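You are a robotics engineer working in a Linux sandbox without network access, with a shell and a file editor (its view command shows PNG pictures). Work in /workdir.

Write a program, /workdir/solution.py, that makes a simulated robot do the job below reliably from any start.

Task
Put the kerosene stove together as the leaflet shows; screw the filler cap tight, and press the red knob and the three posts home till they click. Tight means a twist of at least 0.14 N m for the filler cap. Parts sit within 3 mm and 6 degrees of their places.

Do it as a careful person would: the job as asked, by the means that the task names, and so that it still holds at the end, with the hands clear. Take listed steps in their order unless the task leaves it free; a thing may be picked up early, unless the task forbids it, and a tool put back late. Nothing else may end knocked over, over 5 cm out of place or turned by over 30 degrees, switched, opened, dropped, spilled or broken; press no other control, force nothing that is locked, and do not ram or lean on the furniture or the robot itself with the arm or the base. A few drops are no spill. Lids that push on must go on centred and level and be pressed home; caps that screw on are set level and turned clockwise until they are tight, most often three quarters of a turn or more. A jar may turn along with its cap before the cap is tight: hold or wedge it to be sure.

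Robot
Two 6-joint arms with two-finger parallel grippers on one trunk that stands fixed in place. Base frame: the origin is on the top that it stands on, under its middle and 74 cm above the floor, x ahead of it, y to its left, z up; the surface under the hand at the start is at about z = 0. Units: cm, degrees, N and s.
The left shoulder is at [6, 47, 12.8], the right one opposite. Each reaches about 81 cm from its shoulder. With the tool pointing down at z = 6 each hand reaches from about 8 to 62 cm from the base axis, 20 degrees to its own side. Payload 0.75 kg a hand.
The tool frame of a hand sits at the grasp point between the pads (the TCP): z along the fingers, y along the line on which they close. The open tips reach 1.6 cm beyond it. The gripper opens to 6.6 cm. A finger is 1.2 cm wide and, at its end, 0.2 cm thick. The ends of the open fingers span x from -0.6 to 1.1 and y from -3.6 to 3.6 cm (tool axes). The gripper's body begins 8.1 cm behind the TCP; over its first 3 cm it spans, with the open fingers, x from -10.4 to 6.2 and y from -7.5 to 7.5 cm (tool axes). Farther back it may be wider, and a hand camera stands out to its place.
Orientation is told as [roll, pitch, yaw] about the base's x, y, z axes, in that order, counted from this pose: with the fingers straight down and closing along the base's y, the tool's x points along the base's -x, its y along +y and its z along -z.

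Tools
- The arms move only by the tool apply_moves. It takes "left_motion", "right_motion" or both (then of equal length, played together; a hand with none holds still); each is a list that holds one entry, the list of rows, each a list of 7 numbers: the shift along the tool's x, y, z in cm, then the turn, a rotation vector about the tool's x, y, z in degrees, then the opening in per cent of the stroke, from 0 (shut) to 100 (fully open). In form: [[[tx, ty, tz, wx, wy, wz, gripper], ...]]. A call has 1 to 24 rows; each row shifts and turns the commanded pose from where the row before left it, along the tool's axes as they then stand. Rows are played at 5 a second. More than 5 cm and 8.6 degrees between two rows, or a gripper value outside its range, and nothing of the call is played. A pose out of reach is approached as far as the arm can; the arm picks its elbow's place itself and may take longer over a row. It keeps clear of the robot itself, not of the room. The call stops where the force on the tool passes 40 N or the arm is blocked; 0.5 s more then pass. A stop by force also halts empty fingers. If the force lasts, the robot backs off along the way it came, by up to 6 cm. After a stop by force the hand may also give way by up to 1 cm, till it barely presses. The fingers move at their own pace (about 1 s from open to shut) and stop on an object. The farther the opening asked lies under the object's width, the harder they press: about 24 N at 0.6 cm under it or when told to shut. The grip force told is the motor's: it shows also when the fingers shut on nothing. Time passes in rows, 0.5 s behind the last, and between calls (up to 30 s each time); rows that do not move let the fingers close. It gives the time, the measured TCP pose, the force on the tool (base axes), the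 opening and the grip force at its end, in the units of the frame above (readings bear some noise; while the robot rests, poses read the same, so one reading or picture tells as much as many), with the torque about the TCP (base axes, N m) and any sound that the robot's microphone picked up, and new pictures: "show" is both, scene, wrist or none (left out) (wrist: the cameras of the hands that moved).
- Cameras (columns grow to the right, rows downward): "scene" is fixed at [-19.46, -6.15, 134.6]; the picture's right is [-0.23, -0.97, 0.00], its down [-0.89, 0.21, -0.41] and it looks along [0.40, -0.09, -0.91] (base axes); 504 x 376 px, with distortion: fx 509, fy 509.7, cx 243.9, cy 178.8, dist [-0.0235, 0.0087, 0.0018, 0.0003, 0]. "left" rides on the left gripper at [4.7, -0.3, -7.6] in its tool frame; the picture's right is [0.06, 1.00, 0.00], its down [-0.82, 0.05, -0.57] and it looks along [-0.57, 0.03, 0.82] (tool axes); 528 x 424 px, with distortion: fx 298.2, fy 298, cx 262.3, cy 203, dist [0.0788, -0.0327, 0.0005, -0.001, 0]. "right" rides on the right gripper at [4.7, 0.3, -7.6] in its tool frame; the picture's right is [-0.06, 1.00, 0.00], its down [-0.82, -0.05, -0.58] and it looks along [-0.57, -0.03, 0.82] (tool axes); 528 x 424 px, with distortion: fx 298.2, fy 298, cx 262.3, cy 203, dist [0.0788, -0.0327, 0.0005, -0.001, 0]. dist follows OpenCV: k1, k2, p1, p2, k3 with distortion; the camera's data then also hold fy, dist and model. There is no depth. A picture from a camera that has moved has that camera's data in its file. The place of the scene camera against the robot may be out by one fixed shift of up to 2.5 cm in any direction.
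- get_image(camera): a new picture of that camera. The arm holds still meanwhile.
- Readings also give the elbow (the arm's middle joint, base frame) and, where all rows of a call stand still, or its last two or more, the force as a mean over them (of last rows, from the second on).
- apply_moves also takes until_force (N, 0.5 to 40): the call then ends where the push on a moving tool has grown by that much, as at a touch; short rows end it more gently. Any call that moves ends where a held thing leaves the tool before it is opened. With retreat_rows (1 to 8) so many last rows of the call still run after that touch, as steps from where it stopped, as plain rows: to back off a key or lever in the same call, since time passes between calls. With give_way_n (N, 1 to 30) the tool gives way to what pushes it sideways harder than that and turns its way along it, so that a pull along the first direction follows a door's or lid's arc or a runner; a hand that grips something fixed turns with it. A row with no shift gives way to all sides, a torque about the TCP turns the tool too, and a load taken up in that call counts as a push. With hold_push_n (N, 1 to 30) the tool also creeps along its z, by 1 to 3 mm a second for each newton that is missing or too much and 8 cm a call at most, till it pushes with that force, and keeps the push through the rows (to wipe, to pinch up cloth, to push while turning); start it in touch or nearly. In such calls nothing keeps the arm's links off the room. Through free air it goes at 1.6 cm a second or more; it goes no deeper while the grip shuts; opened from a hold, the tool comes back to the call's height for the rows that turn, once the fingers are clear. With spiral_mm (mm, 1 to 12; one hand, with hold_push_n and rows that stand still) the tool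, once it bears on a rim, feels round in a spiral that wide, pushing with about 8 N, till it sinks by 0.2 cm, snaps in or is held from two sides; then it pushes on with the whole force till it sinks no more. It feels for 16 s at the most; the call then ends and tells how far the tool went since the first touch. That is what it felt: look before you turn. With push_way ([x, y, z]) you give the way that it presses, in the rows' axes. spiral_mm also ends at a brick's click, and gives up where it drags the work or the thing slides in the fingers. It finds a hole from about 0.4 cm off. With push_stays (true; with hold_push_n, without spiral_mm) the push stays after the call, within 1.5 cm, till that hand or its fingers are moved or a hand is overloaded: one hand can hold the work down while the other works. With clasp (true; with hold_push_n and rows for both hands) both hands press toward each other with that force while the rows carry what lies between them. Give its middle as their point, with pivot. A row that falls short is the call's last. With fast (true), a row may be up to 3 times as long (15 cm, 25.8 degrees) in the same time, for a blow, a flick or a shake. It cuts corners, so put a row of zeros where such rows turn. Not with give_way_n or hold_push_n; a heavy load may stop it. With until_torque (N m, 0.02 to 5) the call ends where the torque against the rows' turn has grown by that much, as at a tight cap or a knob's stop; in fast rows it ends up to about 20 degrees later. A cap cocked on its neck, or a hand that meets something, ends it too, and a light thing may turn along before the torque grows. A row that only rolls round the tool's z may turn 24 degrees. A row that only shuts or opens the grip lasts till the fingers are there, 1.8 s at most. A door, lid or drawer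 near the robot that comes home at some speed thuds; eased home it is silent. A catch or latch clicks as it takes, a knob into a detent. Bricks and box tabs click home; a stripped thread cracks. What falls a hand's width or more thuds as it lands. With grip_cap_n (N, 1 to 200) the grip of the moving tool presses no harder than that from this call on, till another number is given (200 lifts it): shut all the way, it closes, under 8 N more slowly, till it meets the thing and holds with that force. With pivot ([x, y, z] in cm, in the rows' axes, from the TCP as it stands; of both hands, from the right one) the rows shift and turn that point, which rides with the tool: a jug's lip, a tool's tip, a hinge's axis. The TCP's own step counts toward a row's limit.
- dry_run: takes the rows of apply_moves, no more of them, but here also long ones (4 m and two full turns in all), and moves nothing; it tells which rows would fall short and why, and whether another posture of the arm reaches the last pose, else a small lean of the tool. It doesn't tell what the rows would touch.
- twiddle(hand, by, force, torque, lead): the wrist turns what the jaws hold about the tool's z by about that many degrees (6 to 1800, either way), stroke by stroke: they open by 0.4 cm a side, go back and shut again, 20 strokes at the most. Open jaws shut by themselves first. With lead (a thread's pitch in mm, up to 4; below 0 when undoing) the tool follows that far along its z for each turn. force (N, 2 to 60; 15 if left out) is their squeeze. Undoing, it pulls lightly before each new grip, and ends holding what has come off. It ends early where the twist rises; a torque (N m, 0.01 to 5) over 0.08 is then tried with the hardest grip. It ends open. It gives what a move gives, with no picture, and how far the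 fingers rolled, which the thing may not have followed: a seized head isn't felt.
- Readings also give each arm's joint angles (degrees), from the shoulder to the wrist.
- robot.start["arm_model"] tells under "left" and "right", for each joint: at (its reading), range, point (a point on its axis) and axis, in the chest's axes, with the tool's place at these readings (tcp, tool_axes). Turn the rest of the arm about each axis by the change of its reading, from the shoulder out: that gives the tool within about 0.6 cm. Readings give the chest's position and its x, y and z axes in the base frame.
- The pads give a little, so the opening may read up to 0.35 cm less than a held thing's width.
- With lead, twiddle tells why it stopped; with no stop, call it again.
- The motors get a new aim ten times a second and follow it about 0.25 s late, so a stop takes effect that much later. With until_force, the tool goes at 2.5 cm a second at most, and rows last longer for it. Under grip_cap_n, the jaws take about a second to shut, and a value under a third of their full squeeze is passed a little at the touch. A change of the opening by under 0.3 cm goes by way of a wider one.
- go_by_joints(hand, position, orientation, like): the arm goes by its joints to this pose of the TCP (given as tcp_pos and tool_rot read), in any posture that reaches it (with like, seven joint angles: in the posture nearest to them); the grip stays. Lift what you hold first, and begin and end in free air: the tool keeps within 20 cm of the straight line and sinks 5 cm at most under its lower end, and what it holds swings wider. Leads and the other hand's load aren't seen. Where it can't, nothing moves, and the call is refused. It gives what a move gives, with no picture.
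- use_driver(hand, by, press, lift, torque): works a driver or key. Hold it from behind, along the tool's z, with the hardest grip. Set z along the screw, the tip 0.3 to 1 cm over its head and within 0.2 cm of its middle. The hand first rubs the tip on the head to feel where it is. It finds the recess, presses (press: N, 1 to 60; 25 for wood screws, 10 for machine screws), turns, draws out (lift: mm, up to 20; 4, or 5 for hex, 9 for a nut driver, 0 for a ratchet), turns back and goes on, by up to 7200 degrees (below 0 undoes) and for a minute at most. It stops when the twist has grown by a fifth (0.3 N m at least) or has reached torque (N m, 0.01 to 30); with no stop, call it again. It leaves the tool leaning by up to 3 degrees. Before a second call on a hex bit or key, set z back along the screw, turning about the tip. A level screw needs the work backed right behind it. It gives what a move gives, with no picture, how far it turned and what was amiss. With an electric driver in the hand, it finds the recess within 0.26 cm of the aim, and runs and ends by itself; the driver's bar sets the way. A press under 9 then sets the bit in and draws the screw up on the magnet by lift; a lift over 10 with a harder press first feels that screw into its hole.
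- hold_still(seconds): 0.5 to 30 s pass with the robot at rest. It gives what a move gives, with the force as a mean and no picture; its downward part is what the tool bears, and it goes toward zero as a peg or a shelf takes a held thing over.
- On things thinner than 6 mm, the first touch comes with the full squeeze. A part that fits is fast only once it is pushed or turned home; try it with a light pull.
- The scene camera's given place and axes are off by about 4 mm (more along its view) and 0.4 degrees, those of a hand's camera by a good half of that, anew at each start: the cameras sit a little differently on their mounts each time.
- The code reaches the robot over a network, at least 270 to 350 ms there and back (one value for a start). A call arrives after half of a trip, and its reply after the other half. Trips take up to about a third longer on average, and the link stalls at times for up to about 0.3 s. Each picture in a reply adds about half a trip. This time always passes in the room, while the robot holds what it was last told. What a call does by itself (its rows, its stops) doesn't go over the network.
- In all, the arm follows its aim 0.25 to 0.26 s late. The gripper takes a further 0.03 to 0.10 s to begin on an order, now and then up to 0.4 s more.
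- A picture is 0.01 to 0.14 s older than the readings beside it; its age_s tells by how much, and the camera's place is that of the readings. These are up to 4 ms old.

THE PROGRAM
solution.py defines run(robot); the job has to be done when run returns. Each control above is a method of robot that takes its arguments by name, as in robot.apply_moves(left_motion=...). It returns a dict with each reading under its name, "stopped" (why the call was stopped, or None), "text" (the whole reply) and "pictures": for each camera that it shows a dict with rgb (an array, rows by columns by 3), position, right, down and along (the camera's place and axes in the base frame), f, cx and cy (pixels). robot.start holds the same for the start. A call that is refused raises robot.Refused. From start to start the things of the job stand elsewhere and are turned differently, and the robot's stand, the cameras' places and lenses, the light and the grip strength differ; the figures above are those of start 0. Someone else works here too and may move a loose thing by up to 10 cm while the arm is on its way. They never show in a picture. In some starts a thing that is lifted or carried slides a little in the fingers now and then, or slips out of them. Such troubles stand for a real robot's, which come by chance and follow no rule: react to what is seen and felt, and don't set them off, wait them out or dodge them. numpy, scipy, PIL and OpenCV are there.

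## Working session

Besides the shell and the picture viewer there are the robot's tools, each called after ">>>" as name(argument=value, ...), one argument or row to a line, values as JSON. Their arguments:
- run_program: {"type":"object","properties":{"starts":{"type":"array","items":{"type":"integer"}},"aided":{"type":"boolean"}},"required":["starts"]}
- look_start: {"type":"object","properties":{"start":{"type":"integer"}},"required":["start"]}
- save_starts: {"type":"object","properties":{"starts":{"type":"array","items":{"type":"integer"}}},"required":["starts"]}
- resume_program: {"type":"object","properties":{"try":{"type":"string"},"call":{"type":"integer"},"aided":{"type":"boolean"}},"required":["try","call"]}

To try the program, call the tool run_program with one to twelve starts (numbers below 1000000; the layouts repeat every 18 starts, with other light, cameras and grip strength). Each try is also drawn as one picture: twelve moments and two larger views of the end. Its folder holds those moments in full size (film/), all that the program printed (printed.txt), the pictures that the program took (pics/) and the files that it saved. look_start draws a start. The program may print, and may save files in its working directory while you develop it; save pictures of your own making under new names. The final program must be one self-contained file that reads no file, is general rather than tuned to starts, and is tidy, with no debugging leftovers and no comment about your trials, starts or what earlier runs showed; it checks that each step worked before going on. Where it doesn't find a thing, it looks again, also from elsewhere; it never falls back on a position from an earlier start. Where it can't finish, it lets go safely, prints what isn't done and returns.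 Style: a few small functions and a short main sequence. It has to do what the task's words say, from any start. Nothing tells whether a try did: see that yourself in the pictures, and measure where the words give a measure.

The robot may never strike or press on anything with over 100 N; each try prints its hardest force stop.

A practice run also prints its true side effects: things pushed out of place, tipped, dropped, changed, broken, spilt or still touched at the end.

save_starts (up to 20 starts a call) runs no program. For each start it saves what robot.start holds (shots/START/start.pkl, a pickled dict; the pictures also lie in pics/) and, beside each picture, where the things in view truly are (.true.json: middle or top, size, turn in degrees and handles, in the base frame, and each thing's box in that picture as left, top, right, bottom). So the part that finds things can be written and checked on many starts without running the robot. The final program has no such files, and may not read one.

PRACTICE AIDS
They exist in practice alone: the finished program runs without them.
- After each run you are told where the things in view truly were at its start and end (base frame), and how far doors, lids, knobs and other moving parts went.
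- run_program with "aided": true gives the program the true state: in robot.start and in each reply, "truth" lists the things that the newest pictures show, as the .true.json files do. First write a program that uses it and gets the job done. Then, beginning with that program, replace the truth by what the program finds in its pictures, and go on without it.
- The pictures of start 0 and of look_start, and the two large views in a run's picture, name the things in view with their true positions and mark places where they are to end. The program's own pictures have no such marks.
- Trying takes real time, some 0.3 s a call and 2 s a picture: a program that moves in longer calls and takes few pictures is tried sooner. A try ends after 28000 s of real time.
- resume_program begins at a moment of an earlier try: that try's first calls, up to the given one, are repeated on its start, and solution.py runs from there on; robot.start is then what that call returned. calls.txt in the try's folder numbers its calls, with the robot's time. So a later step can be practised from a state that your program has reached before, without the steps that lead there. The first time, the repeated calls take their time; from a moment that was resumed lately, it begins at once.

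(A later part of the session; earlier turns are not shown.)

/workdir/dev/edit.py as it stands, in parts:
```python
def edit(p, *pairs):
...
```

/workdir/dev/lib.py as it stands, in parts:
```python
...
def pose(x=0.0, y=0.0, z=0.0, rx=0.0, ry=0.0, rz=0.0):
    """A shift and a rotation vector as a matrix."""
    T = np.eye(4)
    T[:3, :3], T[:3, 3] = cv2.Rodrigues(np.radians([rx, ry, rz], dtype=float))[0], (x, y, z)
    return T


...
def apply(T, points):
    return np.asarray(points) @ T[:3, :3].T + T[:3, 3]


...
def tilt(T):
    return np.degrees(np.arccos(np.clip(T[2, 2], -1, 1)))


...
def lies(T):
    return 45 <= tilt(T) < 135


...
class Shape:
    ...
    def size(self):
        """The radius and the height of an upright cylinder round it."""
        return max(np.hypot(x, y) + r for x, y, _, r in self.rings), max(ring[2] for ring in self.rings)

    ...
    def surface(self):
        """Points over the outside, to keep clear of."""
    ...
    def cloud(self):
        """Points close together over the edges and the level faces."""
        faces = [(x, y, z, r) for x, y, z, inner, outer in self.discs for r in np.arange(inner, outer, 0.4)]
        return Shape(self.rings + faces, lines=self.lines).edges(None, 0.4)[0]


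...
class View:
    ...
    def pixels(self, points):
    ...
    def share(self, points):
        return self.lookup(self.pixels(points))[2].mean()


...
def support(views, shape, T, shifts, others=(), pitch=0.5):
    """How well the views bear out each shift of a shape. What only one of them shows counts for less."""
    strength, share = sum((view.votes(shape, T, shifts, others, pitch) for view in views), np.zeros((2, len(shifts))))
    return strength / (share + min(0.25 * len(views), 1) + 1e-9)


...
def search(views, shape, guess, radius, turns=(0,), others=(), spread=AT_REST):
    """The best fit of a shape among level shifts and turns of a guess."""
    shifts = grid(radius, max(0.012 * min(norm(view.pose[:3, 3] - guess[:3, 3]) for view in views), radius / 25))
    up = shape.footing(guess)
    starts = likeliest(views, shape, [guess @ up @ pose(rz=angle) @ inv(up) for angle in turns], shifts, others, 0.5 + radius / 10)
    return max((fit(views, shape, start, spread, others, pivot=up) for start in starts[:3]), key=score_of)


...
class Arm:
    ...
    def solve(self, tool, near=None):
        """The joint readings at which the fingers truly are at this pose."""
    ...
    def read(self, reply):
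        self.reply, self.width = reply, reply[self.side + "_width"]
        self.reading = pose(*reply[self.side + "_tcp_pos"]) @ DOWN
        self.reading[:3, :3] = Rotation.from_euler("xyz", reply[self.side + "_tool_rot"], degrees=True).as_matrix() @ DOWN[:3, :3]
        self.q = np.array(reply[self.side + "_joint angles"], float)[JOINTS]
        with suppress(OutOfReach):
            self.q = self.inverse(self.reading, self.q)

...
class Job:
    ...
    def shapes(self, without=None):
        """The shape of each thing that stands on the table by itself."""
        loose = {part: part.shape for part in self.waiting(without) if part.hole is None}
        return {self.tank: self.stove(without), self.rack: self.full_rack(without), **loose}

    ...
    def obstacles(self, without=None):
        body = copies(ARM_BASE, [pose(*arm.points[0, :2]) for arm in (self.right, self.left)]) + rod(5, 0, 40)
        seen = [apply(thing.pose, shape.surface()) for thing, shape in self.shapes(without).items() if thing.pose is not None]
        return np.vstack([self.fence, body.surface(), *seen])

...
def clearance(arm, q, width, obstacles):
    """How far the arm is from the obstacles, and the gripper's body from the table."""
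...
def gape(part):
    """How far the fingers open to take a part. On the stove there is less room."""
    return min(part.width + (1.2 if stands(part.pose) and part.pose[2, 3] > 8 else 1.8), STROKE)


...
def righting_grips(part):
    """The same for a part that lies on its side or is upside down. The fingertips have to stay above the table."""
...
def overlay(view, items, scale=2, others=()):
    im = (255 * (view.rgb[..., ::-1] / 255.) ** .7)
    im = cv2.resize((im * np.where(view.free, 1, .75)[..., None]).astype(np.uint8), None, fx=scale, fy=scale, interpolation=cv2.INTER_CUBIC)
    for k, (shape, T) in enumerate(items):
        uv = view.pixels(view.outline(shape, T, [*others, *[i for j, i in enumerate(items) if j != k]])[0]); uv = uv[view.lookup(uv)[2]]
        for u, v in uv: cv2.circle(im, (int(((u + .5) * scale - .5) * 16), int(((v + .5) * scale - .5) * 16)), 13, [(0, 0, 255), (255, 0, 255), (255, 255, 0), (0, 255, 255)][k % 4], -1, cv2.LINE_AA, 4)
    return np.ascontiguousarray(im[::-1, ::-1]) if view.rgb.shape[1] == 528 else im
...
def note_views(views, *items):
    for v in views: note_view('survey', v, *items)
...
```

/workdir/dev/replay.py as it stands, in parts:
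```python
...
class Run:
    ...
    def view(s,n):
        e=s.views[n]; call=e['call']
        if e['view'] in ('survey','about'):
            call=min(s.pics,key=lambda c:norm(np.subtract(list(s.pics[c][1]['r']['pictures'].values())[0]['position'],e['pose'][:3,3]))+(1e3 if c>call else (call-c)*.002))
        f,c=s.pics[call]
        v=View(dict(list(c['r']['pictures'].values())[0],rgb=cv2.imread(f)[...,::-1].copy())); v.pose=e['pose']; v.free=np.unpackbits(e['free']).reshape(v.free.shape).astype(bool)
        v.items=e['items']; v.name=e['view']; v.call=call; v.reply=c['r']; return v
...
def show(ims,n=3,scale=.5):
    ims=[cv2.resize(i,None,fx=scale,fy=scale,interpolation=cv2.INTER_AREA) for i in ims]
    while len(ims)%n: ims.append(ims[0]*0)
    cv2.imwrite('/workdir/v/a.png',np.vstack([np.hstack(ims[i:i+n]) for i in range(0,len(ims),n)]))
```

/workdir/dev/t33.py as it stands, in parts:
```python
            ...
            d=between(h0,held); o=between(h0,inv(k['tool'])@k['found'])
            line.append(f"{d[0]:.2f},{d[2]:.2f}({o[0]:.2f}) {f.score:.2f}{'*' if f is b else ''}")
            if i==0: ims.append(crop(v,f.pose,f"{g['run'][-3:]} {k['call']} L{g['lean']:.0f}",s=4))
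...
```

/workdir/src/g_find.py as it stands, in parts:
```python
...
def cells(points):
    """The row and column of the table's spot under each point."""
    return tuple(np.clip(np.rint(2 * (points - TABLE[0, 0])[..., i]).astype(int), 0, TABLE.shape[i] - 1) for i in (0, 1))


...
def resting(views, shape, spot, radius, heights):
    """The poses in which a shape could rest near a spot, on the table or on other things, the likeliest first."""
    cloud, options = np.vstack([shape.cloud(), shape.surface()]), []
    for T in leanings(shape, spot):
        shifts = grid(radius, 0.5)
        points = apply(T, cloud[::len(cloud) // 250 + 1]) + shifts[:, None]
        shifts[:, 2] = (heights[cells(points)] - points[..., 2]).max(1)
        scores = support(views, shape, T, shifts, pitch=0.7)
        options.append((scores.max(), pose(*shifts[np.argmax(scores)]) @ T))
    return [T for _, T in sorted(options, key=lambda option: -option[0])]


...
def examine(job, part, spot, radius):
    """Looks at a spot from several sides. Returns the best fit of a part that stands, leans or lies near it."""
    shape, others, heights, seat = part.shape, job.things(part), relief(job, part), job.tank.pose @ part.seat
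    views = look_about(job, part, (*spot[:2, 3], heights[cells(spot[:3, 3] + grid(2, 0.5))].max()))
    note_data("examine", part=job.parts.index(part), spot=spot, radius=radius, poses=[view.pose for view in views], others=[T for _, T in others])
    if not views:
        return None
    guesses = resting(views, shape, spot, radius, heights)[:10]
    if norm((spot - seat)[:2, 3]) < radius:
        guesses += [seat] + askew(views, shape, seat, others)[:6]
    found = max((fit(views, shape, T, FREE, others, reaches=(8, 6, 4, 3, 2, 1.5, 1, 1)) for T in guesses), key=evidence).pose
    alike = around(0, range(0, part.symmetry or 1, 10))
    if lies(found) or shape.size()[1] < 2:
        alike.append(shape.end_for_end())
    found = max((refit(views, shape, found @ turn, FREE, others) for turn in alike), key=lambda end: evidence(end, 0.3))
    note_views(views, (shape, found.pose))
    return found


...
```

```bash
cd /workdir && diff src_036/f_plan.py src/f_plan.py; diff src_036/h_handle.py src/h_handle.py | head -120
```

```text
12c12,13
<     gaps = [body_gap(local, width), 2.5 * finger_gap(local, width), apply(tool, [(6.4, 0, -7.2), (-10.4, 0, -8.1)])[:, 2]]
---
>     corners = [(6.4, 0, -7.2), (-10.4, 0, -8.1), (0, -6, -8.1), (0, 6, -8.1), (0, -6, -20), (0, 6, -20)]
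>     gaps = [body_gap(local, width), 2.5 * finger_gap(local, width), apply(tool, corners)[:, 2]]
44c45,46
<     return min(part.width + 1.8, STROKE)
---
>     """How far the fingers open to take a part. On the stove there is less room."""
>     return min(part.width + (1.2 if stands(part.pose) and part.pose[2, 3] > 8 else 1.8), STROKE)
49c51,52
<     for lean, flip in product(range(-32, 41, 8), (0, 180) if part.offset else (0,)):
---
>     leans = range(-32, 41, 8) if stands(part.pose) else range(-60, 61, 12)
>     for lean, flip in product(leans, (0, 180) if part.offset else (0,)):
73c76
<     for angle in (0,) if lies(place) else range(0, 360, part.symmetry or 15):
---
>     for angle in (0,) if lies(place) and part.slim() else range(0, 360, part.symmetry or 15):
84,86c87,91
<     options = []
<     for grip, cost in grips(part) if stands(part.pose) else righting_grips(part):
<         takes = turns(job, arm, part, part.pose, grip, gape(part))[:4]
---
>     options, ends = [], [part.pose]
>     if part.name in ("shield", "wide sleeve") and not stands(part.pose):
>         ends.append(part.pose @ part.shape.end_for_end())
>     for (grip, cost), end in product(righting_grips(part) if part.toppled() else grips(part), ends):
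>         takes = turns(job, arm, part, end, grip, gape(part))[:4]
3,4c3,5
< def backed_off(tool, distance):
<     way = np.array([0, 0, 1]) - tool[:3, 2]
---
> def backed_off(tool, distance, frame=np.eye(4)):
>     """A pose of the tool drawn back, halfway between along itself and up in a frame."""
>     way = frame[:3, 2] - tool[:3, 2]
59c60,61
<             goal, inward = arm.solve(backed_off(start @ grip, 6)), arm.points[0, :2] - start[:2, 3]
---
>             goal = arm.solve(backed_off(start @ grip, 6, np.eye(4) if part.toppled() else start))
>             inward = arm.points[0, :2] - start[:2, 3]
74,75c76,78
<     arm.line(backed_off(tool, 3), opening=gape(part), until_force=14)
<     arm.learn_sag(arm.solve(backed_off(tool, 3), arm.q))
---
>     near = backed_off(tool, 3, np.eye(4) if part.toppled() else part.pose)
>     arm.line(near, opening=gape(part), until_force=14)
>     arm.learn_sag(arm.solve(near, arm.q))
119c122
<     arm.load.pose, arm.load.hole = place, None
---
>     arm.load.hole = None
191a195,202
> def uncover(job, part):
>     """Takes off what lies over a loose part that has to be fitted anew."""
>     for other in job.stack()[::-1] if part.bearer else ():
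>         if job.parts.index(other) > job.parts.index(part):
>             other.placed = False
>             move(job, job.right, other, free_spots(job, other, job.right)[:12:3])
> 
> 
193a205
>     uncover(job, part)
200c212
<     if not stands(part.pose):
---
>     if part.toppled():
```

```bash
cd /workdir && for d in runs/01[3-7]_* runs/030_* runs/036_*; do grep -H -E "has left the fingers" $d/log.txt | sed 's/runs.//; s/.log.txt//' ; done | cut -c1-100; echo; for d in runs/030_* runs/036_*; do grep -H -B6 -E "has left the fingers" $d/log.txt | grep -E ">>|grasp|closed|load|play" | sed 's/runs.//; s/.log.txt//' | cut -c1-230 | tail -3; done
```

```text
015_start57:[431 848] TROUBLE the shield has left the fingers
015_start57:[581 1146] TROUBLE the spreader has left the fingers
016_start91:[558 1133] TROUBLE the post has left the fingers
017_start100:[383 728] TROUBLE the shield has left the fingers
017_start101:[89 147] TROUBLE the knob has left the fingers
030_start106:[491 1024] TROUBLE the narrow sleeve has left the fingers
030_start113:[401 814] TROUBLE the wide sleeve has left the fingers
030_start113:[412 840] TROUBLE the wide sleeve has left the fingers
030_start113:[633 1276] TROUBLE the ring has left the fingers
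030_start114:[426 837] TROUBLE the wide sleeve has left the fingers
030_start115:[492 1002] TROUBLE the narrow sleeve has left the fingers
036_start116:[349 736] TROUBLE the shield has left the fingers
036_start118:[370 785] TROUBLE the plate has left the fingers
036_start122:[366 765] TROUBLE the shield has left the fingers
036_start123:[455 933] TROUBLE the narrow sleeve has left the fingers
036_start124:[496 1037] TROUBLE the narrow sleeve has left the fingers
036_start126:[342 746] TROUBLE the plate has left the fingers

030_start106-[488 1018]    play 2 miss [ 0.14  0.05  0.06 -0.39  0.07  0.51] cm [-0.04  0.03 -0.08] w 6.61 F [0.7, 0.5, 2.1]
030_start106-[489 1020]    play 3 miss [ 0.11 -0.02  0.22  0.45 -0.1  -0.48] cm [-0.2  -0.06 -0.11] w 6.61 F [0.5, 0.1, 1.7]
030_start106-[490 1022] closed 4.65 27.8 off [ 0.17 -0.11  0.14  0.25  0.32 -0.02]
030_start113-[630 1271] closed 5.27 33.3 off [-0.02 -0.02  0.02  0.15 -0.21  0.17]
030_start113-[631 1273]    play 5 miss [-0.04  0.44  0.35 -0.2   0.07  0.34] cm [-0.3  -0.08 -0.42] w 5.27 F [-0.1, -0.8, -6.9]
030_start113-[633 1276]   >> apply_moves stopped in row 8 (right hand): the held thing left the tool; the commanded pose is now the measured one
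030_start114-[423 831] closed 0.13 26.8 off [0.05 0.06 0.11 0.1  0.16 0.07]
030_start114-[424 833]    play 5 miss [ 0.12  0.26  0.38 -0.14 -0.17  0.1 ] cm [-0.13  0.1  -0.35] w 0.13 F [-0.6, 0.1, -3.4]
030_start114-[426 837]   >> apply_moves heard: thud | stopped in row 16 (right hand): the held thing left the tool; the commanded pose is now the measured one
030_start115-[489 997] closed 4.68 23.4 off [ 0.11 -0.02  0.11  0.07  0.36 -0.25]
030_start115-[490 999]    play 4 miss [ 0.08  0.43  0.04  0.08  0.23 -0.11] cm [-0.14  0.01 -0.39] w 4.68 F [0.9, -0.4, -2.6]
030_start115-[492 1002]   >> apply_moves stopped in row 7 (left hand): the held thing left the tool; the commanded pose is now the measured one
036_start116-[346 730] closed 0.22 32.9 off [-0.16 -0.07  0.05  0.33 -0.08  0.52]
036_start116-[347 732]    play 4 miss [-0.21  0.06 -0.19  0.45  0.08 -0.66] cm [0.07 0.04 0.05] w 0.22 F [0.4, 0.9, -4.4]
036_start116-[349 736]   >> apply_moves stopped in row 14 (right hand): the held thing left the tool; the commanded pose is now the measured one
036_start118-[367 778] closed 4.06 27.2 off [ 0.08 -0.02  0.27  0.14  0.18  0.28]
036_start118-[368 780]    play 5 miss [-0.01  1.21 -0.64  0.1   0.84  0.26] cm [-0.13 -0.15 -0.93] w 4.06 F [-0.6, -2.2, -4.2]
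036_start118-[370 785]   >> apply_moves stopped in row 17 (right hand): the held thing left the tool; the commanded pose is now the measured one
036_start122-[363 757] closed 0.17 31.7 off [ 0.   -0.14  0.09  0.28  0.11  0.3 ]
036_start122-[364 759]    play 5 miss [ 0.06 -0.12 -0.34  0.1   0.42 -0.21] cm [0.05 0.03 0.2 ] w 0.17 F [0.2, 0.7, -4.8]
036_start122-[366 765]   >> apply_moves stopped in row 22 (right hand): the held thing left the tool; the commanded pose is now the measured one
036_start123-[453 928]    play 3 miss [ 0.04 -0.05  0.02 -0.16 -0.18  0.17] cm [ 0.05 -0.01  0.02] w 6.6 F [1.2, 0.0, 1.0]
036_start123-[454 930] closed 4.65 25.9 off [ 0.04 -0.02  0.15  0.1   0.13 -0.07]
036_start123-[455 933]   >> apply_moves stopped in row 5 (left hand): the held thing left the tool; the commanded pose is now the measured one
036_start124-[493 1031] closed 4.64 25.3 off [-0.03 -0.    0.17 -0.03  0.04  0.09]
036_start124-[494 1032]    play 4 miss [-0.    0.53 -0.04 -0.08  0.22 -0.2 ] cm [-0.02  0.07 -0.4 ] w 4.64 F [-0.6, -0.5, -2.6]
036_start124-[496 1037]   >> apply_moves stopped in row 14 (left hand): the held thing left the tool; the commanded pose is now the measured one
036_start126-[336 730]    play 5 miss [-0.04  1.44  0.18  0.39  0.27 -0.02] cm [-0.26 -0.23 -1.78] w 4.03 F [-0.2, 0.0, -5.0]
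036_start126-[339 741]    play 40 miss [-0.19 -0.33  0.44  0.02 -0.24 -0.01] cm [-0.01 -0.19 -0.06] w 4.03 F [0.8, 0.6, -5.3]
036_start126-[342 746]   >> apply_moves stopped in row 10 (right hand): the held thing left the tool; the commanded pose is now the measured one
```

```bash
cd /workdir && cat > dev/cases.py <<'EOF'
from replay import *
import re
def lying_cases(pattern):
    """(run, call, job, part) at the first 'cannot take it' of each part"""
    for d in sorted(glob.glob('/workdir/runs/'+pattern)):
        r=Run(os.path.basename(d)); seen=set()
        for l in open(d+'/log.txt'):
            m=re.match(r'\[(\d+) .*TROUBLE the (.*) lies where',l)
            if m:
                call=int(m[1]); cp=max(c for c in (int(os.path.basename(f)[:-4]) for f in glob.glob(d+'/cp/*.pkl')) if c<call)
                if cp in seen: continue
                seen.add(cp); job=r.job(call)
                ex=[e for e in r.log if e.get('data')=='examine' and e['call']<=call][-1]; part=job.parts[ex['part']]
                v=[e for e in r.log if e.get('view')=='survey' and e['call']==ex['call']][-1]
                part.pose,part.hole,part.lost=v['items'][0],None,False
                yield r,call,job,part,v
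EOF
cat > dev/t43.py <<'EOF'
from cases import *
ims=[]
for r,call,job,part,v in lying_cases('039*'):
    arm=job.right; obs=job.obstacles(part); best=[]
    for grip,cost in righting_grips(part):
        try:
            q=arm.solve(part.pose@grip); best.append(clearance(arm,q,gape(part),obs))
        except OutOfReach: pass
    print(r.dir[-7:],call,part.name,apply(part.pose,(0,0,part.shape.size()[1]/2)),round(tilt(part.pose)),'best gap',np.round(sorted(best)[::-1][:3],2),flush=True)
    views=[e for e in r.log if e.get('view')=='survey' and e['call']==v['call']]
    ims.append(cv2.imread(f"{r.dir}/ov/{views[0]['n']:03d}.jpg")[50:650,228:828])
show(ims,5,.55)
EOF
cd dev && python3 t43.py
```

```text
start11 191 cap [20.04 -8.32  0.72] 67 best gap [ -8.49  -9.36 -10.65]
start11 323 tube [ 25.53 -11.45   0.64] 90 best gap []
start11 598 post [ 22.79 -15.22   0.63] 90 best gap [-0.87 -0.92 -1.23]
start12 343 knob [ 21.08 -45.3    3.34] 45 best gap [-3.09 -3.68 -3.68]
start12 804 cap [ 29.34 -33.2    6.49] 88 best gap [-1.99 -2.   -2.09]
start12 1016 tube [24.33 -9.02  2.87] 89 best gap [-0.36 -1.27 -1.35]
start13 199 cap [ 26.78 -17.01   5.93] 178 best gap [0.58 0.58 0.46]
start13 424 tube [18.3  10.1   4.75] 76 best gap [-2.97 -2.97 -3.11]
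start13 493 post [29.85 -7.44  0.51] 88 best gap [-1.24 -1.24 -1.24]
start14 225 tube [ 33.53 -12.66   5.61] 89 best gap [-2.2  -2.23 -2.81]
start14 481 post [35.23 -1.8   3.9 ] 95 best gap []
start15 514 tube [23.52 -6.94  0.37] 77 best gap [-6.15 -6.34 -7.45]
start15 557 post [35.47 -1.43  0.63] 90 best gap [-6.7  -6.73 -6.84]
start16 239 tube [23.38 -6.75  0.61] 90 best gap [-1.49 -1.92 -1.92]
```

View /workdir/v/a.png

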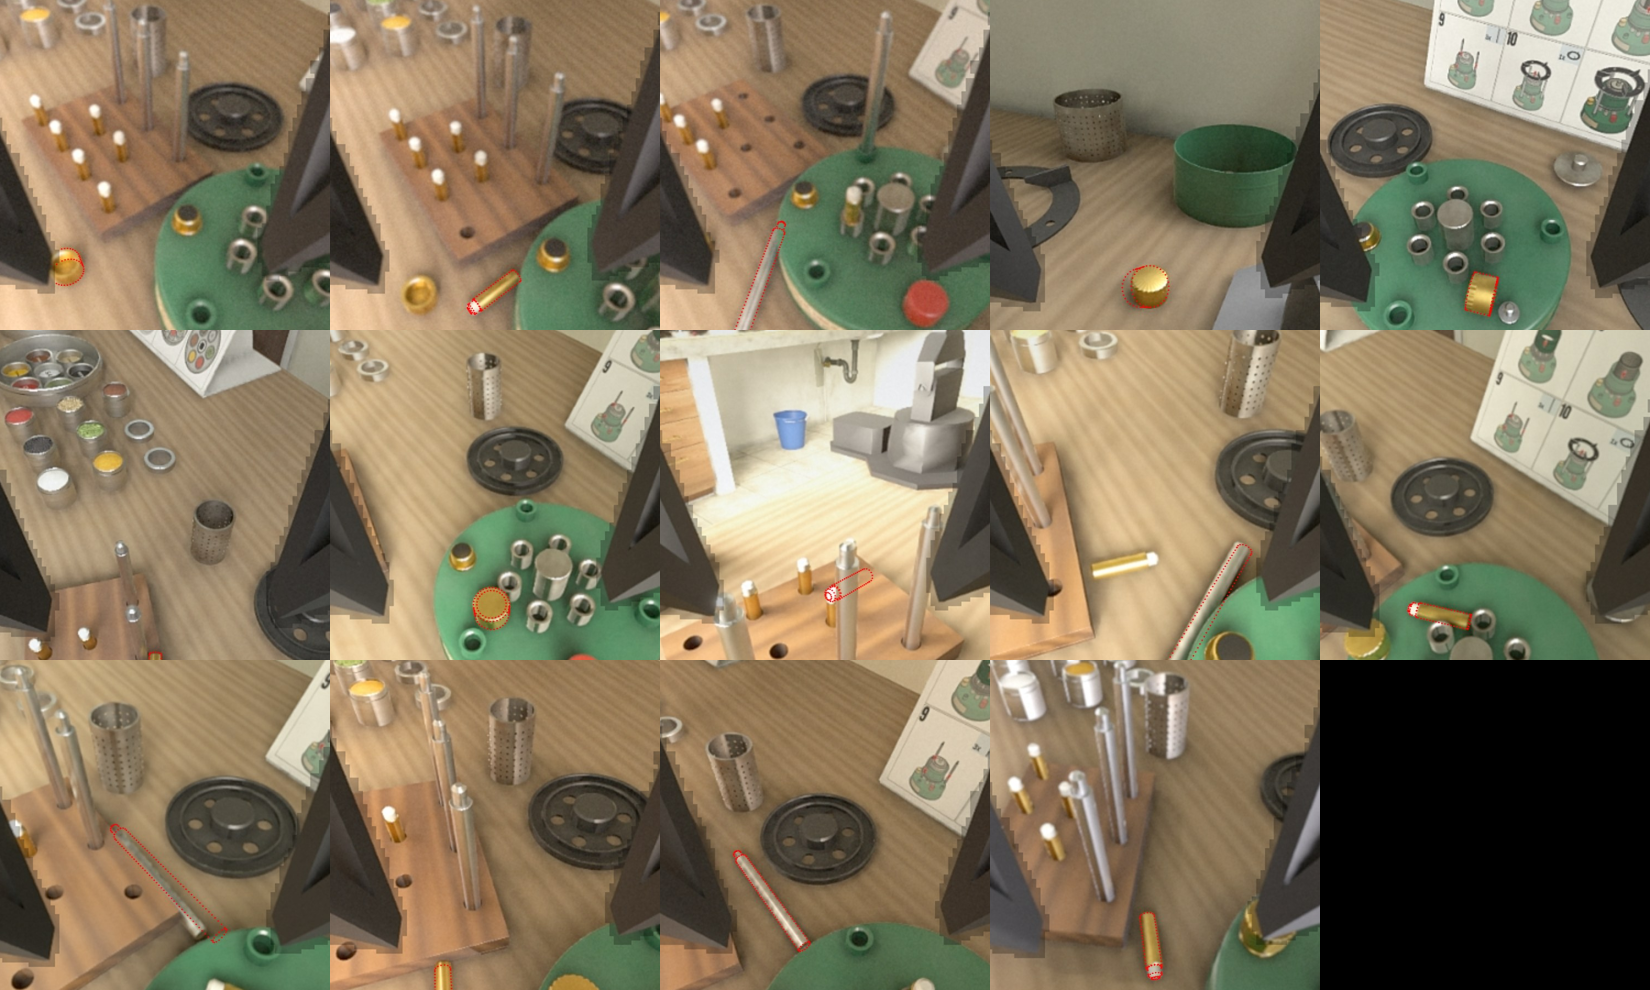

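```bash
cd /workdir && ls -t dev/*.py | head -12; cat dev/t39.py 2>/dev/null | head -50; python3 - <<'EOF'
import sys; sys.path.insert(0,'/workdir/dev')
from replay import *
r=Run('039_start13')
ex=[e for e in r.log if e.get('data')=='examine']
print(len(ex), ex[0].keys())
c=[e for e in r.log if 'r' in e and e['call']==ex[3]['call']][0]
print(c['r']['truth'][:3])
EOF
```

```text
dev/t43.py
dev/cases.py
dev/lib.py
dev/x13.py
dev/t42.py
dev/e1.py
dev/t41.py
dev/t40.py
dev/caps.py
dev/t39.py
dev/x12.py
dev/x8.py
import sys,time; sys.path.insert(0,'/workdir/dev')
from replay import *
def variant(levels,leans):
    def righting_grips(part):
        radius, top = part.shape.size()
        level = levels(top) if lies(part.pose) else top - 1.2
        for lean, flip in product(leans, (0, 180)):
            at = pose(z=level, ry=-tilt(part.pose) - lean)
            yield at @ DOWN @ pose(z=min(radius - 1.1, 0), rz=flip) @ inv(PAD), ((lean + 10) / 20) ** 2
    lib.righting_grips=righting_grips
for name,call in (('030_start115',470),('030_start109',460),('030_start112',440)):
  job=Run(name).job(call); part=job.parts[11]; arm=job.right
  for p in job.parts[:11]: p.placed=True
  for label,levels,leans in (('mid',lambda t:max(t/2,1.2),range(-30,31,10)),('top',lambda t:np.clip(t-1.2,1.2,6.7),range(-30,31,10)),('top45',lambda t:np.clip(t-1.2,1.2,6.7),range(-45,31,15))):
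    variant(levels,leans); out=[]; t=time.time()
    for xy,a in (((42,-3),0),((42,-3),90),((42,-3),200),((20,-45),120),((45,-58),290)):
        part.pose=pose(*xy)@part.shape.on_side(a); spots=free_spots(job,part,arm)[:24:3]
        best=min([(o[0][0],tuple(s[:2,3]),round(180-tilt(o[0][1]))) for s in spots for o in [lib.grip_options(job,arm,part,s)] if o],default=(99,))
        out.append(' '.join(str(np.round(b,1)) for b in best))
    print(name,label,out,round(time.time()-t))
12 dict_keys(['data', 'call', 'part', 'spot', 'radius', 'poses', 'others'])
[{'name': 'stove tank', 'centre': [32.5, -18.5, 4.3], 'size': [19.7, 19.7, 8.6], 'yaw': -89.0, 'tilt': 0, 'foot_top_z': [0.0, 8.6]}, {'name': 'wick tube', 'centre': [16.0, 13.9, 3.1], 'size': [1.2, 1.2, 5.1], 'yaw': 76.0, 'tilt': 0, 'foot_top_z': [0.5, 5.6]}, {'name': 'wick tube', 'centre': [14.8, 9.0, 3.1], 'size': [1.2, 1.2, 5.1], 'yaw': 76.0, 'tilt': 0, 'foot_top_z': [0.5, 5.6]}]
```

```bash
cd /workdir && cat dev/t40.py | head -40; cat > dev/exam.py <<'EOF'
from replay import *
import re
def exams(pattern):
    """each recorded examine: run, record, job, part, views, old pose, truth"""
    for d in sorted(glob.glob('/workdir/runs/'+pattern)):
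        r=Run(os.path.basename(d)); text=open(d+'/log.txt').read()
        for ex in [e for e in r.log if e.get('data')=='examine' and e['poses']]:
            job=r.job(ex['call']); part=job.parts[ex['part']]; part.hole=None; part.lost=True
            vs=[e for e in r.log if e.get('view')=='survey' and e['call']==ex['call']][-len(ex['poses']):]
            known=[t for t in job.shapes(part) if not t.lost]
            if len(known)==len(ex['others']):
                for t,T in zip(known,ex['others']): t.pose=T
            truth={}
            for e in r.log:
                if 'r' in e and ex['call']-16<e['call']<=ex['call']:
                    for t in e['r'].get('truth') or []:
                        if part.name in t['name']: truth[tuple(np.round(t['centre']))]=(t['centre'],t['tilt'])
            old=re.search(r'\[%d \d+\] examined .*, (\d+), \S*?(0\.\d\d)'%ex['call'],text)
            yield r,ex,job,part,[r.view(v['n']) for v in vs],vs[0]['items'][0],list(truth.values()),old[2] if old else None
def middle(part,T): return apply(T,(0,0,part.shape.size()[1]/2))
EOF
cat > dev/t44.py <<'EOF'
from exam import *
import time
lib.note_data=lambda *a,**k:None
ims=[]
for r,ex,job,part,views,old,truth,score in exams(sys.argv[1]):
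    if len(sys.argv)>2 and ex['radius']<float(sys.argv[2]): continue
    lib.look_about=lambda *a:views; t=time.time()
    f=examine(job,part,ex['spot'],ex['radius'])
    def err(T):
        if not truth: return ''
        c,tl=min(truth,key=lambda t:norm(t[0]-middle(part,T))); return f'err {norm(c-middle(part,T)):.1f}/{tl}'
    print(len(ims),r.dir[-7:],ex['call'],part.name,ex['radius'],'| old',score,round(tilt(old)),err(old),'| new',f'{f.score:.2f}',f.points,round(tilt(f.pose)),middle(part,f.pose),err(f.pose),f'{time.time()-t:.0f}s',flush=True)
    v=max(views,key=lambda v:v.share(apply(f.pose,part.shape.surface()))); im=overlay(v,[(part.shape,f.pose)]); u,w=v.pixels(middle(part,f.pose))
    im=cv2.getRectSubPix(im,(300,300),(float(2*(528-u)),float(2*(424-w)))); cv2.putText(im,f'{len(ims)} {f.score:.2f}',(3,20),0,.7,(0,255,255),2); ims.append(im)
show(ims,8,.65)
EOF
cat > dev/e2.py <<'EOF'
from edit import edit
edit('g_find.py',
 ('''        points = apply(T, cloud[::len(cloud) // 250 + 1]) + shifts[:, None]
        shifts[:, 2] = (heights[cells(points)] - points[..., 2]).max(1)
        scores = support(views, shape, T, shifts, pitch=0.7)
''','''        points = apply(T, cloud[::len(cloud) // 250 + 1]) + shifts[:, None]
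        ground = heights[cells(points)]
        shifts[:, 2] = (ground - points[..., 2]).max(1)
        steady = (np.ptp(ground, axis=1) > 0.3) | (not 1 < tilt(T) < 89)
        scores = support(views, shape, T, shifts, pitch=0.7) * steady
'''),
 ('''    note_views(views, (shape, found.pose))
    return found
''','''    if lies(found.pose):
        found.pose = found.pose @ pose(rz=np.degrees(np.arctan2(-found.pose[2, 1], -found.pose[2, 0])))
    note_views(views, (shape, found.pose))
    return found
'''))
EOF
cd dev && python3 e2.py && python3 ../build.py lib && (python3 t44.py '039*1[1-3]' > /tmp/a.txt; cp ../v/a.png ../v/b.png) & cd /workdir/dev; sleep 3; sed 's#show(ims,8,.65)#cv2.imwrite_=cv2.imwrite; cv2.imwrite=lambda f,i:cv2.imwrite_("/workdir/v/c.png",i); show(ims,8,.65)#' t44.py > t44b.py; python3 t44b.py '039*1[4-6]' > /tmp/b.txt; wait; cat /tmp/a.txt /tmp/b.txt
```

```text
from replay import *
import time
r=Run('036_start116'); job=r.job(360); part=job.parts[9]
vs=[r.view(n) for n in range(75,86)]
spot=pose(30,-46); vs=sorted(vs,key=lambda v:-v.share(spot[:3,3]+grid(6,1)))[:4]
t=time.time(); H=relief(job,part); G=resting(vs,part.shape,spot,8,H); print(time.time()-t,len(G))
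for T in G[:10]:
    f=fit(vs,part.shape,T,FREE,job.things(part),reaches=(8,6,4,3,2,1.5,1,1)); print(apply(T,(0,0,3)),round(tilt(T)),'->',apply(f.pose,(0,0,3)),round(tilt(f.pose)),round(f.score,2),f.points)
print(time.time()-t)
0 start11 97 knob 8 | old 0.52 1  | new 0.52 139 1 [ 23.56 -49.14   1.04]  4s
1 start11 133 knob 8 | old 0.53 1  | new 0.54 189 1 [ 25.85 -44.92   0.94]  4s
2 start11 191 cap 8 | old 0.47 67  | new 0.47 325 179 [20.07 -8.46  1.05]  9s
3 start11 234 tube 8 | old 0.27 37 err 14.8/90 | new 0.28 277 37 [ 33.79 -18.2    8.76] err 14.8/90 6s
4 start11 310 tube 2.5 | old 0.41 88 err 1.7/90 | new 0.42 288 88 [ 25.51 -11.51   0.69] err 1.7/90 5s
5 start11 323 tube 2.5 | old 0.42 90 err 1.6/90 | new 0.43 299 90 [ 25.53 -11.45   0.64] err 1.6/90 5s
6 start11 366 tube 8 | old 0.27 12 err 14.3/90 | new 0.28 365 12 [ 31.45 -19.54   8.9 ] err 14.3/90 10s
7 start11 442 tube 2.5 | old 0.44 89 err 1.6/90 | new 0.44 258 87 [ 25.5  -11.45   0.66] err 1.6/90 5s
8 start11 523 post 8 | old 0.45 0 err 2.0/0 | new 0.45 571 0 [36.37 -7.19  8.82] err 2.0/0 18s
9 start11 598 post 8 | old 0.44 90 err 1.5/90 | new 0.44 358 90 [ 22.79 -15.22   0.63] err 1.5/90 19s
10 start12 90 knob 8 | old 0.29 22 err 14.4/180 | new 0.29 151 22 [ 22.06 -45.8    2.32] err 14.4/180 6s
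11 start12 192 knob 8 | old 0.34 85 err 11.2/180 | new 0.35 123 85 [ 17.41 -47.73   0.82] err 11.2/180 3s
12 start12 238 knob 2.5 | old 0.29 45 err 13.5/180 | new 0.29 125 45 [ 21.08 -45.3    3.34] err 13.5/180 2s
13 start12 804 cap 8 | old 0.59 88 err 0.7/90 | new 0.59 313 88 [ 29.34 -33.2    6.49] err 0.7/90 6s
14 start12 848 tube 8 | old 0.60 1 err 0.8/0 | new 0.60 369 1 [ 20.1  -12.5    4.73] err 0.8/0 6s
15 start12 902 tube 8 | old 0.22 90 err 10.9/90 | new 0.22 276 90 [ 31.34 -15.82   0.25] err 10.9/90 7s
16 start12 977 tube 2.5 | old 0.22 126 err 9.9/90 | new 0.28 306 89 [23.83 -6.11  2.8 ] err 2.4/90 5s
17 start12 990 tube 2.5 | old 0.25 75 err 2.6/0 | new 0.29 197 127 [16.88  0.92  3.49] err 2.1/0 5s
18 start12 1003 tube 2.5 | old 0.33 51 err 2.7/0 | new 0.35 329 51 [20.3 -2.9  5.5] err 2.7/0 5s
19 start12 1016 tube 2.5 | old 0.49 89 err 0.8/90 | new 0.51 217 89 [24.32 -9.04  2.88] err 0.8/90 5s
20 start12 1057 post 8 | old 0.54 0 err 0.9/0 | new 0.55 515 0 [ 32.6  -17.36   6.63] err 0.9/0 18s
21 start12 1127 post 8 | old 0.54 0 err 0.9/0 | new 0.55 541 0 [28.5  -9.13  6.66] err 0.9/0 14s
22 start12 1147 post 8 | old 0.53 0 err 0.9/0 | new 0.54 570 0 [28.52 -9.09  6.63] err 0.9/0 14s
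23 start12 1198 ring 8 | old 0.38 45 err 20.0/0 | new 0.38 1449 45 [ 50.05 -38.13   6.2 ] err 20.0/0 89s
24 start12 1276 ring 2.5 | old 0.57 1 err 1.0/0 | new 0.57 1852 1 [ 41.05 -55.88   0.42] err 1.0/0 42s
25 start13 84 knob 8 | old 0.66 2  | new 0.67 189 2 [ 17.37 -26.19   0.88]  4s
26 start13 138 cap 8 | old 0.40 44  | new 0.41 260 44 [ 26.65 -17.25   7.46]  8s
27 start13 181 cap 2.5 | old 0.57 178  | new 0.58 369 178 [ 26.78 -17.01   5.93]  5s
28 start13 245 tube 8 | old 0.56 0 err 0.7/0 | new 0.57 360 0 [ 29.79 -11.48   7.59] err 0.7/0 9s
29 start13 292 tube 8 | old 0.34 69 err 1.9/90 | new 0.38 258 73 [25.06 -3.33  1.16] err 1.8/90 7s
30 start13 330 tube 2.5 | old 0.31 73 err 2.5/0 | new 0.32 166 73 [15.68 15.82  4.63] err 2.5/0 3s
31 start13 343 tube 2.5 | old 0.32 107 err 1.0/90 | new 0.29 352 73 [25.62 -4.02  1.82] err 1.6/90 5s
32 start13 359 tube 2.5 | old 0.37 77 err 2.8/0 | new 0.37 340 77 [13.96 10.97  4.89] err 2.8/0 5s
33 start13 372 tube 2.5 | old 0.27 17 err 2.4/0 | new 0.25 139 108 [19.78 12.41  2.23] err 4.2/0 5s
34 start13 386 tube 2.5 | old 0.23 36 err 13.7/0 | new 0.23 354 36 [ 27.42 -27.95   7.11] err 13.7/0 4s
35 start13 401 tube 2.5 | old 0.38 76 err 2.9/0 | new 0.38 308 76 [18.3  10.1   4.75] err 2.9/0 5s
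36 start13 493 post 8 | old 0.46 88 err 0.6/90 | new 0.47 352 88 [29.85 -7.44  0.51] err 0.6/90 16s
0 start14 84 knob 8 | old 0.66 2  | new 0.66 188 2 [ 28.25 -29.46   1.06]  6s
1 start14 136 cap 8 | old 0.60 179  | new 0.60 375 179 [ 24.53 -21.27   5.95]  6s
2 start14 225 tube 8 | old 0.54 89 err 0.8/90 | new 0.54 264 89 [ 33.53 -12.66   5.61] err 0.8/90 11s
3 start14 267 tube 8 | old 0.43 18 err 0.9/0 | new 0.44 369 18 [29.65 -2.68  4.86] err 0.9/0 6s
4 start14 317 post 8 | old 0.33 89 err 3.9/90 | new 0.33 393 89 [35.12 -2.12  3.63] err 3.9/90 21s
5 start14 392 post 2.5 | old 0.32 89 err 1.5/90 | new 0.33 327 89 [36.48 -0.53  2.06] err 1.5/90 7s
6 start14 406 post 2.5 | old 0.32 81 err 2.8/90 | new 0.26 372 98 [35.98 -2.05  3.82] err 3.8/90 7s
7 start14 419 post 2.5 | old 0.35 92 err 13.3/0 | new 0.35 53 92 [22.25  8.64  1.64] err 13.3/0 6s
8 start14 433 post 2.5 | old 0.37 90 err 2.5/90 | new 0.37 395 90 [35.68 -0.99  2.68] err 2.5/90 6s
9 start14 447 post 2.5 | old 0.29 95 err 3.9/90 | new 0.30 397 95 [35.23 -1.8   3.9 ] err 3.9/90 6s
10 start15 89 knob 8 | old 0.31 25  | new 0.32 250 25 [ 28.99 -25.84   6.17]  7s
11 start15 204 knob 8 | old 0.33 30  | new 0.33 229 30 [ 28.8  -26.09   5.93]  8s
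12 start15 282 knob 2.5 | old 0.29 21  | new 0.29 231 29 [ 29.11 -26.21   6.04]  8s
13 start15 323 knob 8 | old 0.34 31  | new 0.32 230 30 [ 29.   -26.56   6.07]  8s
14 start15 371 knob 2.5 | old 0.30 21  | new 0.32 246 21 [ 29.3  -26.77   6.12]  7s
15 start15 378 knob 2.5 | old 0.25 90  | new 0.26 138 90 [25.16 14.35  6.94]  2s
16 start15 415 cap 8 | old 0.63 2  | new 0.63 264 2 [ 18.57 -18.3    0.84]  5s
17 start15 461 tube 8 | old 0.51 2 err 0.7/0 | new 0.52 369 2 [23.46 -3.5   4.74] err 0.7/0 6s
18 start15 514 tube 8 | old 0.42 77 err 0.6/90 | new 0.33 297 90 [23.82 -6.96  0.45] err 0.9/90 7s
19 start15 557 post 8 | old 0.65 90 err 0.6/90 | new 0.65 416 90 [35.47 -1.43  0.63] err 0.6/90 19s
20 start16 87 knob 8 | old 0.58 1  | new 0.59 252 1 [ 29.49 -27.22   5.95]  8s
21 start16 137 cap 8 | old 0.66 4  | new 0.67 262 4 [ 26.64 -14.95   5.84]  8s
22 start16 188 tube 8 | old 0.20 35 err 11.2/90 | new 0.20 274 35 [ 28.94 -13.13   8.02] err 11.2/90 6s
23 start16 226 tube 2.5 | old 0.28 107 err 3.0/0 | new 0.29 122 107 [21.08 15.39  5.88] err 3.0/0 2s
24 start16 239 tube 2.5 | old 0.49 90 err 0.1/90 | new 0.50 352 90 [23.38 -6.75  0.61] err 0.1/90 5s
25 start16 302 post 8 | old 0.45 0 err 0.2/0 | new 0.46 556 0 [27.92 -5.06  6.67] err 0.2/0 15s
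26 start16 371 post 8 | old 0.43 0 err 0.3/0 | new 0.44 574 0 [28.53 -0.85  6.67] err 0.3/0 15s
27 start16 425 ring 8 | old 0.53 0 err 1.1/0 | new 0.54 1923 0 [ 39.76 -37.1    0.12] err 1.1/0 94s
```

```bash
cd /workdir/dev && cat > t45.py <<'EOF'
from exam import *
import time
lib.note_data=lambda *a,**k:None
for r,ex,job,part,views,old,truth,score in exams(sys.argv[1]):
    if part.name not in ('tube','post','knob') or ex['call'] not in eval(sys.argv[2]): continue
    shapes=job.shapes(part); out=[]
    thing=min((job.tank,job.rack),key=lambda t:norm((t.pose-ex['spot'])[:2,3]))
    for v in views:
        f=search([v],shapes[thing],thing.pose,1,spread=(.5,.5,.3,.5,.5,.5))
        out.append(f'{f.score:.2f} {f.points} {(f.pose-thing.pose)[:3,3]}')
        if f.score>.35 and f.points>80: v.pose=thing.pose@inv(f.pose)@v.pose
    lib.look_about=lambda *a:views
    f=examine(job,part,ex['spot'],ex['radius'])
    def err(T):
        if not truth: return ''
        c,tl=min(truth,key=lambda t:norm(t[0]-middle(part,T))); return f'err {norm(c-middle(part,T)):.1f}/{tl}'
    print(r.dir[-7:],ex['call'],part.name,ex['radius'],'| old',score,round(tilt(old)),err(old),'| new',f'{f.score:.2f}',f.points,round(tilt(f.pose)),middle(part,f.pose),err(f.pose),'\n      ',thing.name,out,flush=True)
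EOF
python3 t45.py '039*1[1-3]' '(310,523,598,977,1016,292,343,493,401)' > /tmp/a.txt & python3 t45.py '039*1[4-6]' '(225,317,392,433,89,204,514,239,302)' > /tmp/b.txt; wait; cat /tmp/a.txt /tmp/b.txt
```

```text
start11 310 tube 2.5 | old 0.41 88 err 1.7/90 | new 0.43 296 87 [ 25.35 -11.55   0.64] err 1.6/90 
       tank ['0.60 684 [ 0.18  0.07 -0.06]', '0.47 619 [0.09 0.07 0.14]', '0.58 460 [ 0.12  0.13 -0.07]', '0.52 625 [0.12 0.07 0.  ]']
start11 523 post 8 | old 0.45 0 err 2.0/0 | new 0.44 571 1 [36.38 -7.27  8.71] err 2.1/0 
       rack ['0.44 489 [-0.05  0.04 -0.04]', '0.53 286 [-0.07  0.07  0.15]', '0.46 773 [-0.01 -0.01  0.08]', '0.42 512 [-0.04  0.05 -0.02]']
start11 598 post 8 | old 0.44 90 err 1.5/90 | new 0.46 358 89 [ 22.78 -15.36   0.67] err 1.6/90 
       tank ['0.49 957 [0.09 0.12 0.01]', '0.49 1128 [0.03 0.2  0.14]', '0.53 797 [-0.04  0.19 -0.04]', '0.48 902 [ 0.03  0.11 -0.06]']
start12 977 tube 2.5 | old 0.22 126 err 9.9/90 | new 0.33 229 127 [ 24.56 -11.01   3.29] err 2.7/90 
       rack ['0.51 774 [-0.01 -0.01 -0.14]', '0.57 900 [ 0.02  0.03 -0.07]', '0.53 726 [-0.01  0.01 -0.1 ]', '0.56 819 [-0.02  0.03  0.01]']
start12 1016 tube 2.5 | old 0.49 89 err 0.8/90 | new 0.53 221 89 [24.3  -9.13  2.91] err 0.9/90 
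       rack ['0.51 764 [-0.03  0.01 -0.1 ]', '0.57 855 [-0.01  0.07 -0.07]', '0.51 740 [-0.03  0.01 -0.13]', '0.53 684 [-0.02  0.05 -0.02]']
start13 292 tube 8 | old 0.34 69 err 1.9/90 | new 0.33 361 72 [25.24 -3.62  1.73] err 1.8/90 
       rack ['0.53 656 [-0.   -0.03  0.01]', '0.51 891 [-0.05 -0.05  0.06]', '0.50 745 [ 0.06  0.06 -0.  ]', '0.50 854 [0.23 0.12 0.11]']
start13 343 tube 2.5 | old 0.32 107 err 1.0/90 | new 0.33 335 91 [26.47 -2.83  0.69] err 1.3/90 
       rack ['0.54 480 [-0.07 -0.08 -0.  ]', '0.50 869 [-0.1  -0.04  0.04]', '0.49 457 [-0.    0.03 -0.04]', '0.54 536 [0.13 0.04 0.13]']
start13 401 tube 2.5 | old 0.38 76 err 2.9/0 | new 0.36 184 128 [18.31  7.93  5.36] err 2.4/0 
       rack ['0.54 764 [-0.13 -0.03 -0.05]', '0.52 824 [-0.02  0.06 -0.03]', '0.50 923 [0.09 0.02 0.06]', '0.55 917 [-0.1   0.14  0.03]']
start13 493 post 8 | old 0.46 88 err 0.6/90 | new 0.44 352 89 [29.8  -7.53  0.57] err 0.6/90 
       rack ['0.54 329 [-0.    0.01 -0.01]', '0.63 143 [ 0.11  0.09 -0.12]', '0.49 796 [-0.02 -0.01  0.07]', '0.47 330 [ 0.08  0.14 -0.06]']
start14 225 tube 8 | old 0.54 89 err 0.8/90 | new 0.54 265 89 [ 33.5  -12.68   5.63] err 0.8/90 
       tank ['0.69 748 [ 0.    0.02 -0.02]', '0.63 773 [ 0.05 -0.    0.  ]', '0.61 811 [0.   0.04 0.  ]', '0.58 730 [ 0.05  0.03 -0.09]']
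start14 317 post 8 | old 0.33 89 err 3.9/90 | new 0.35 396 90 [35.18 -2.04  3.65] err 3.9/90 
       tank ['0.69 488 [-0.   -0.02 -0.  ]', '0.60 702 [-0.03 -0.02 -0.02]', '0.59 645 [-0.03  0.01  0.01]', '0.60 611 [-0.01  0.   -0.07]']
start14 392 post 2.5 | old 0.32 89 err 1.5/90 | new 0.33 329 90 [36.51 -1.02  2.01] err 1.6/90 
       rack ['0.52 339 [ 0.02  0.07 -0.04]', '0.54 745 [0.02 0.03 0.05]', '0.54 488 [ 0.02  0.05 -0.03]', '0.59 476 [0.08 0.01 0.02]']
start14 433 post 2.5 | old 0.37 90 err 2.5/90 | new 0.35 346 90 [35.83 -0.83  2.4 ] err 2.1/90 
       rack ['0.55 496 [-0.03  0.05 -0.03]', '0.56 351 [ 0.04  0.03 -0.03]', '0.55 505 [ 0.01  0.03 -0.03]', '0.56 519 [ 0.06  0.01 -0.  ]']
start15 89 knob 8 | old 0.31 25  | new 0.29 280 66 [ 27.43 -27.38   5.58]  
       tank ['0.62 901 [-0.05 -0.    0.04]', '0.58 613 [-0.    0.02  0.03]', '0.57 790 [-0.04  0.07 -0.01]', '0.51 727 [0.16 0.14 0.13]']
start15 204 knob 8 | old 0.33 30  | new 0.33 228 30 [ 28.92 -25.57   5.87]  
       tank ['0.63 831 [-0.17 -0.45 -0.04]', '0.59 683 [-0.26 -0.46  0.07]', '0.56 884 [-0.21 -0.4   0.03]', '0.43 679 [-0.53 -0.53  0.19]']
start15 514 tube 8 | old 0.42 77 err 0.6/90 | new 0.35 279 107 [23.58 -6.87  1.26] err 0.9/90 
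       rack ['0.56 550 [ 0.03 -0.12  0.02]', '0.54 452 [ 0.02 -0.07  0.  ]', '0.55 874 [ 0.02 -0.06 -0.06]', '0.51 524 [-0.02 -0.15 -0.03]']
start16 239 tube 2.5 | old 0.49 90 err 0.1/90 | new 0.49 351 90 [23.39 -6.76  0.63] err 0.1/90 
       rack ['0.46 813 [-0.02 -0.03  0.03]', '0.46 658 [-0.   -0.09 -0.  ]', '0.40 837 [-0.04  0.04 -0.03]', '0.25 398 [-1.08  0.76 -0.04]']
start16 302 post 8 | old 0.45 0 err 0.2/0 | new 0.45 556 0 [27.94 -5.07  6.65] err 0.2/0 
       tank ['0.58 406 [ 0.01  0.01 -0.  ]', '0.48 413 [-0.03  0.01  0.05]', '0.54 481 [-0.03  0.   -0.03]', '0.52 435 [-0.06 -0.01  0.01]']
```

```bash
cd /workdir/dev && cat > t46.py <<'EOF'
from exam import *
lib.note_data=lambda *a,**k:None
ims=[]
for r,ex,job,part,views,old,truth,score in exams('039*'):
    if (int(r.dir[-2:]),ex['call']) not in ((13,292),(14,317),(15,89),(15,514)): continue
    for v in views:
        im=overlay(v,[(part.shape,old)]); u,w=v.pixels(middle(part,old))
        ims.append(cv2.getRectSubPix(im,(400,400),(float(2*(528-u)),float(2*(424-w)))))
show(ims,4,.9)
EOF
python3 t46.py
```

```text
(no output)
```

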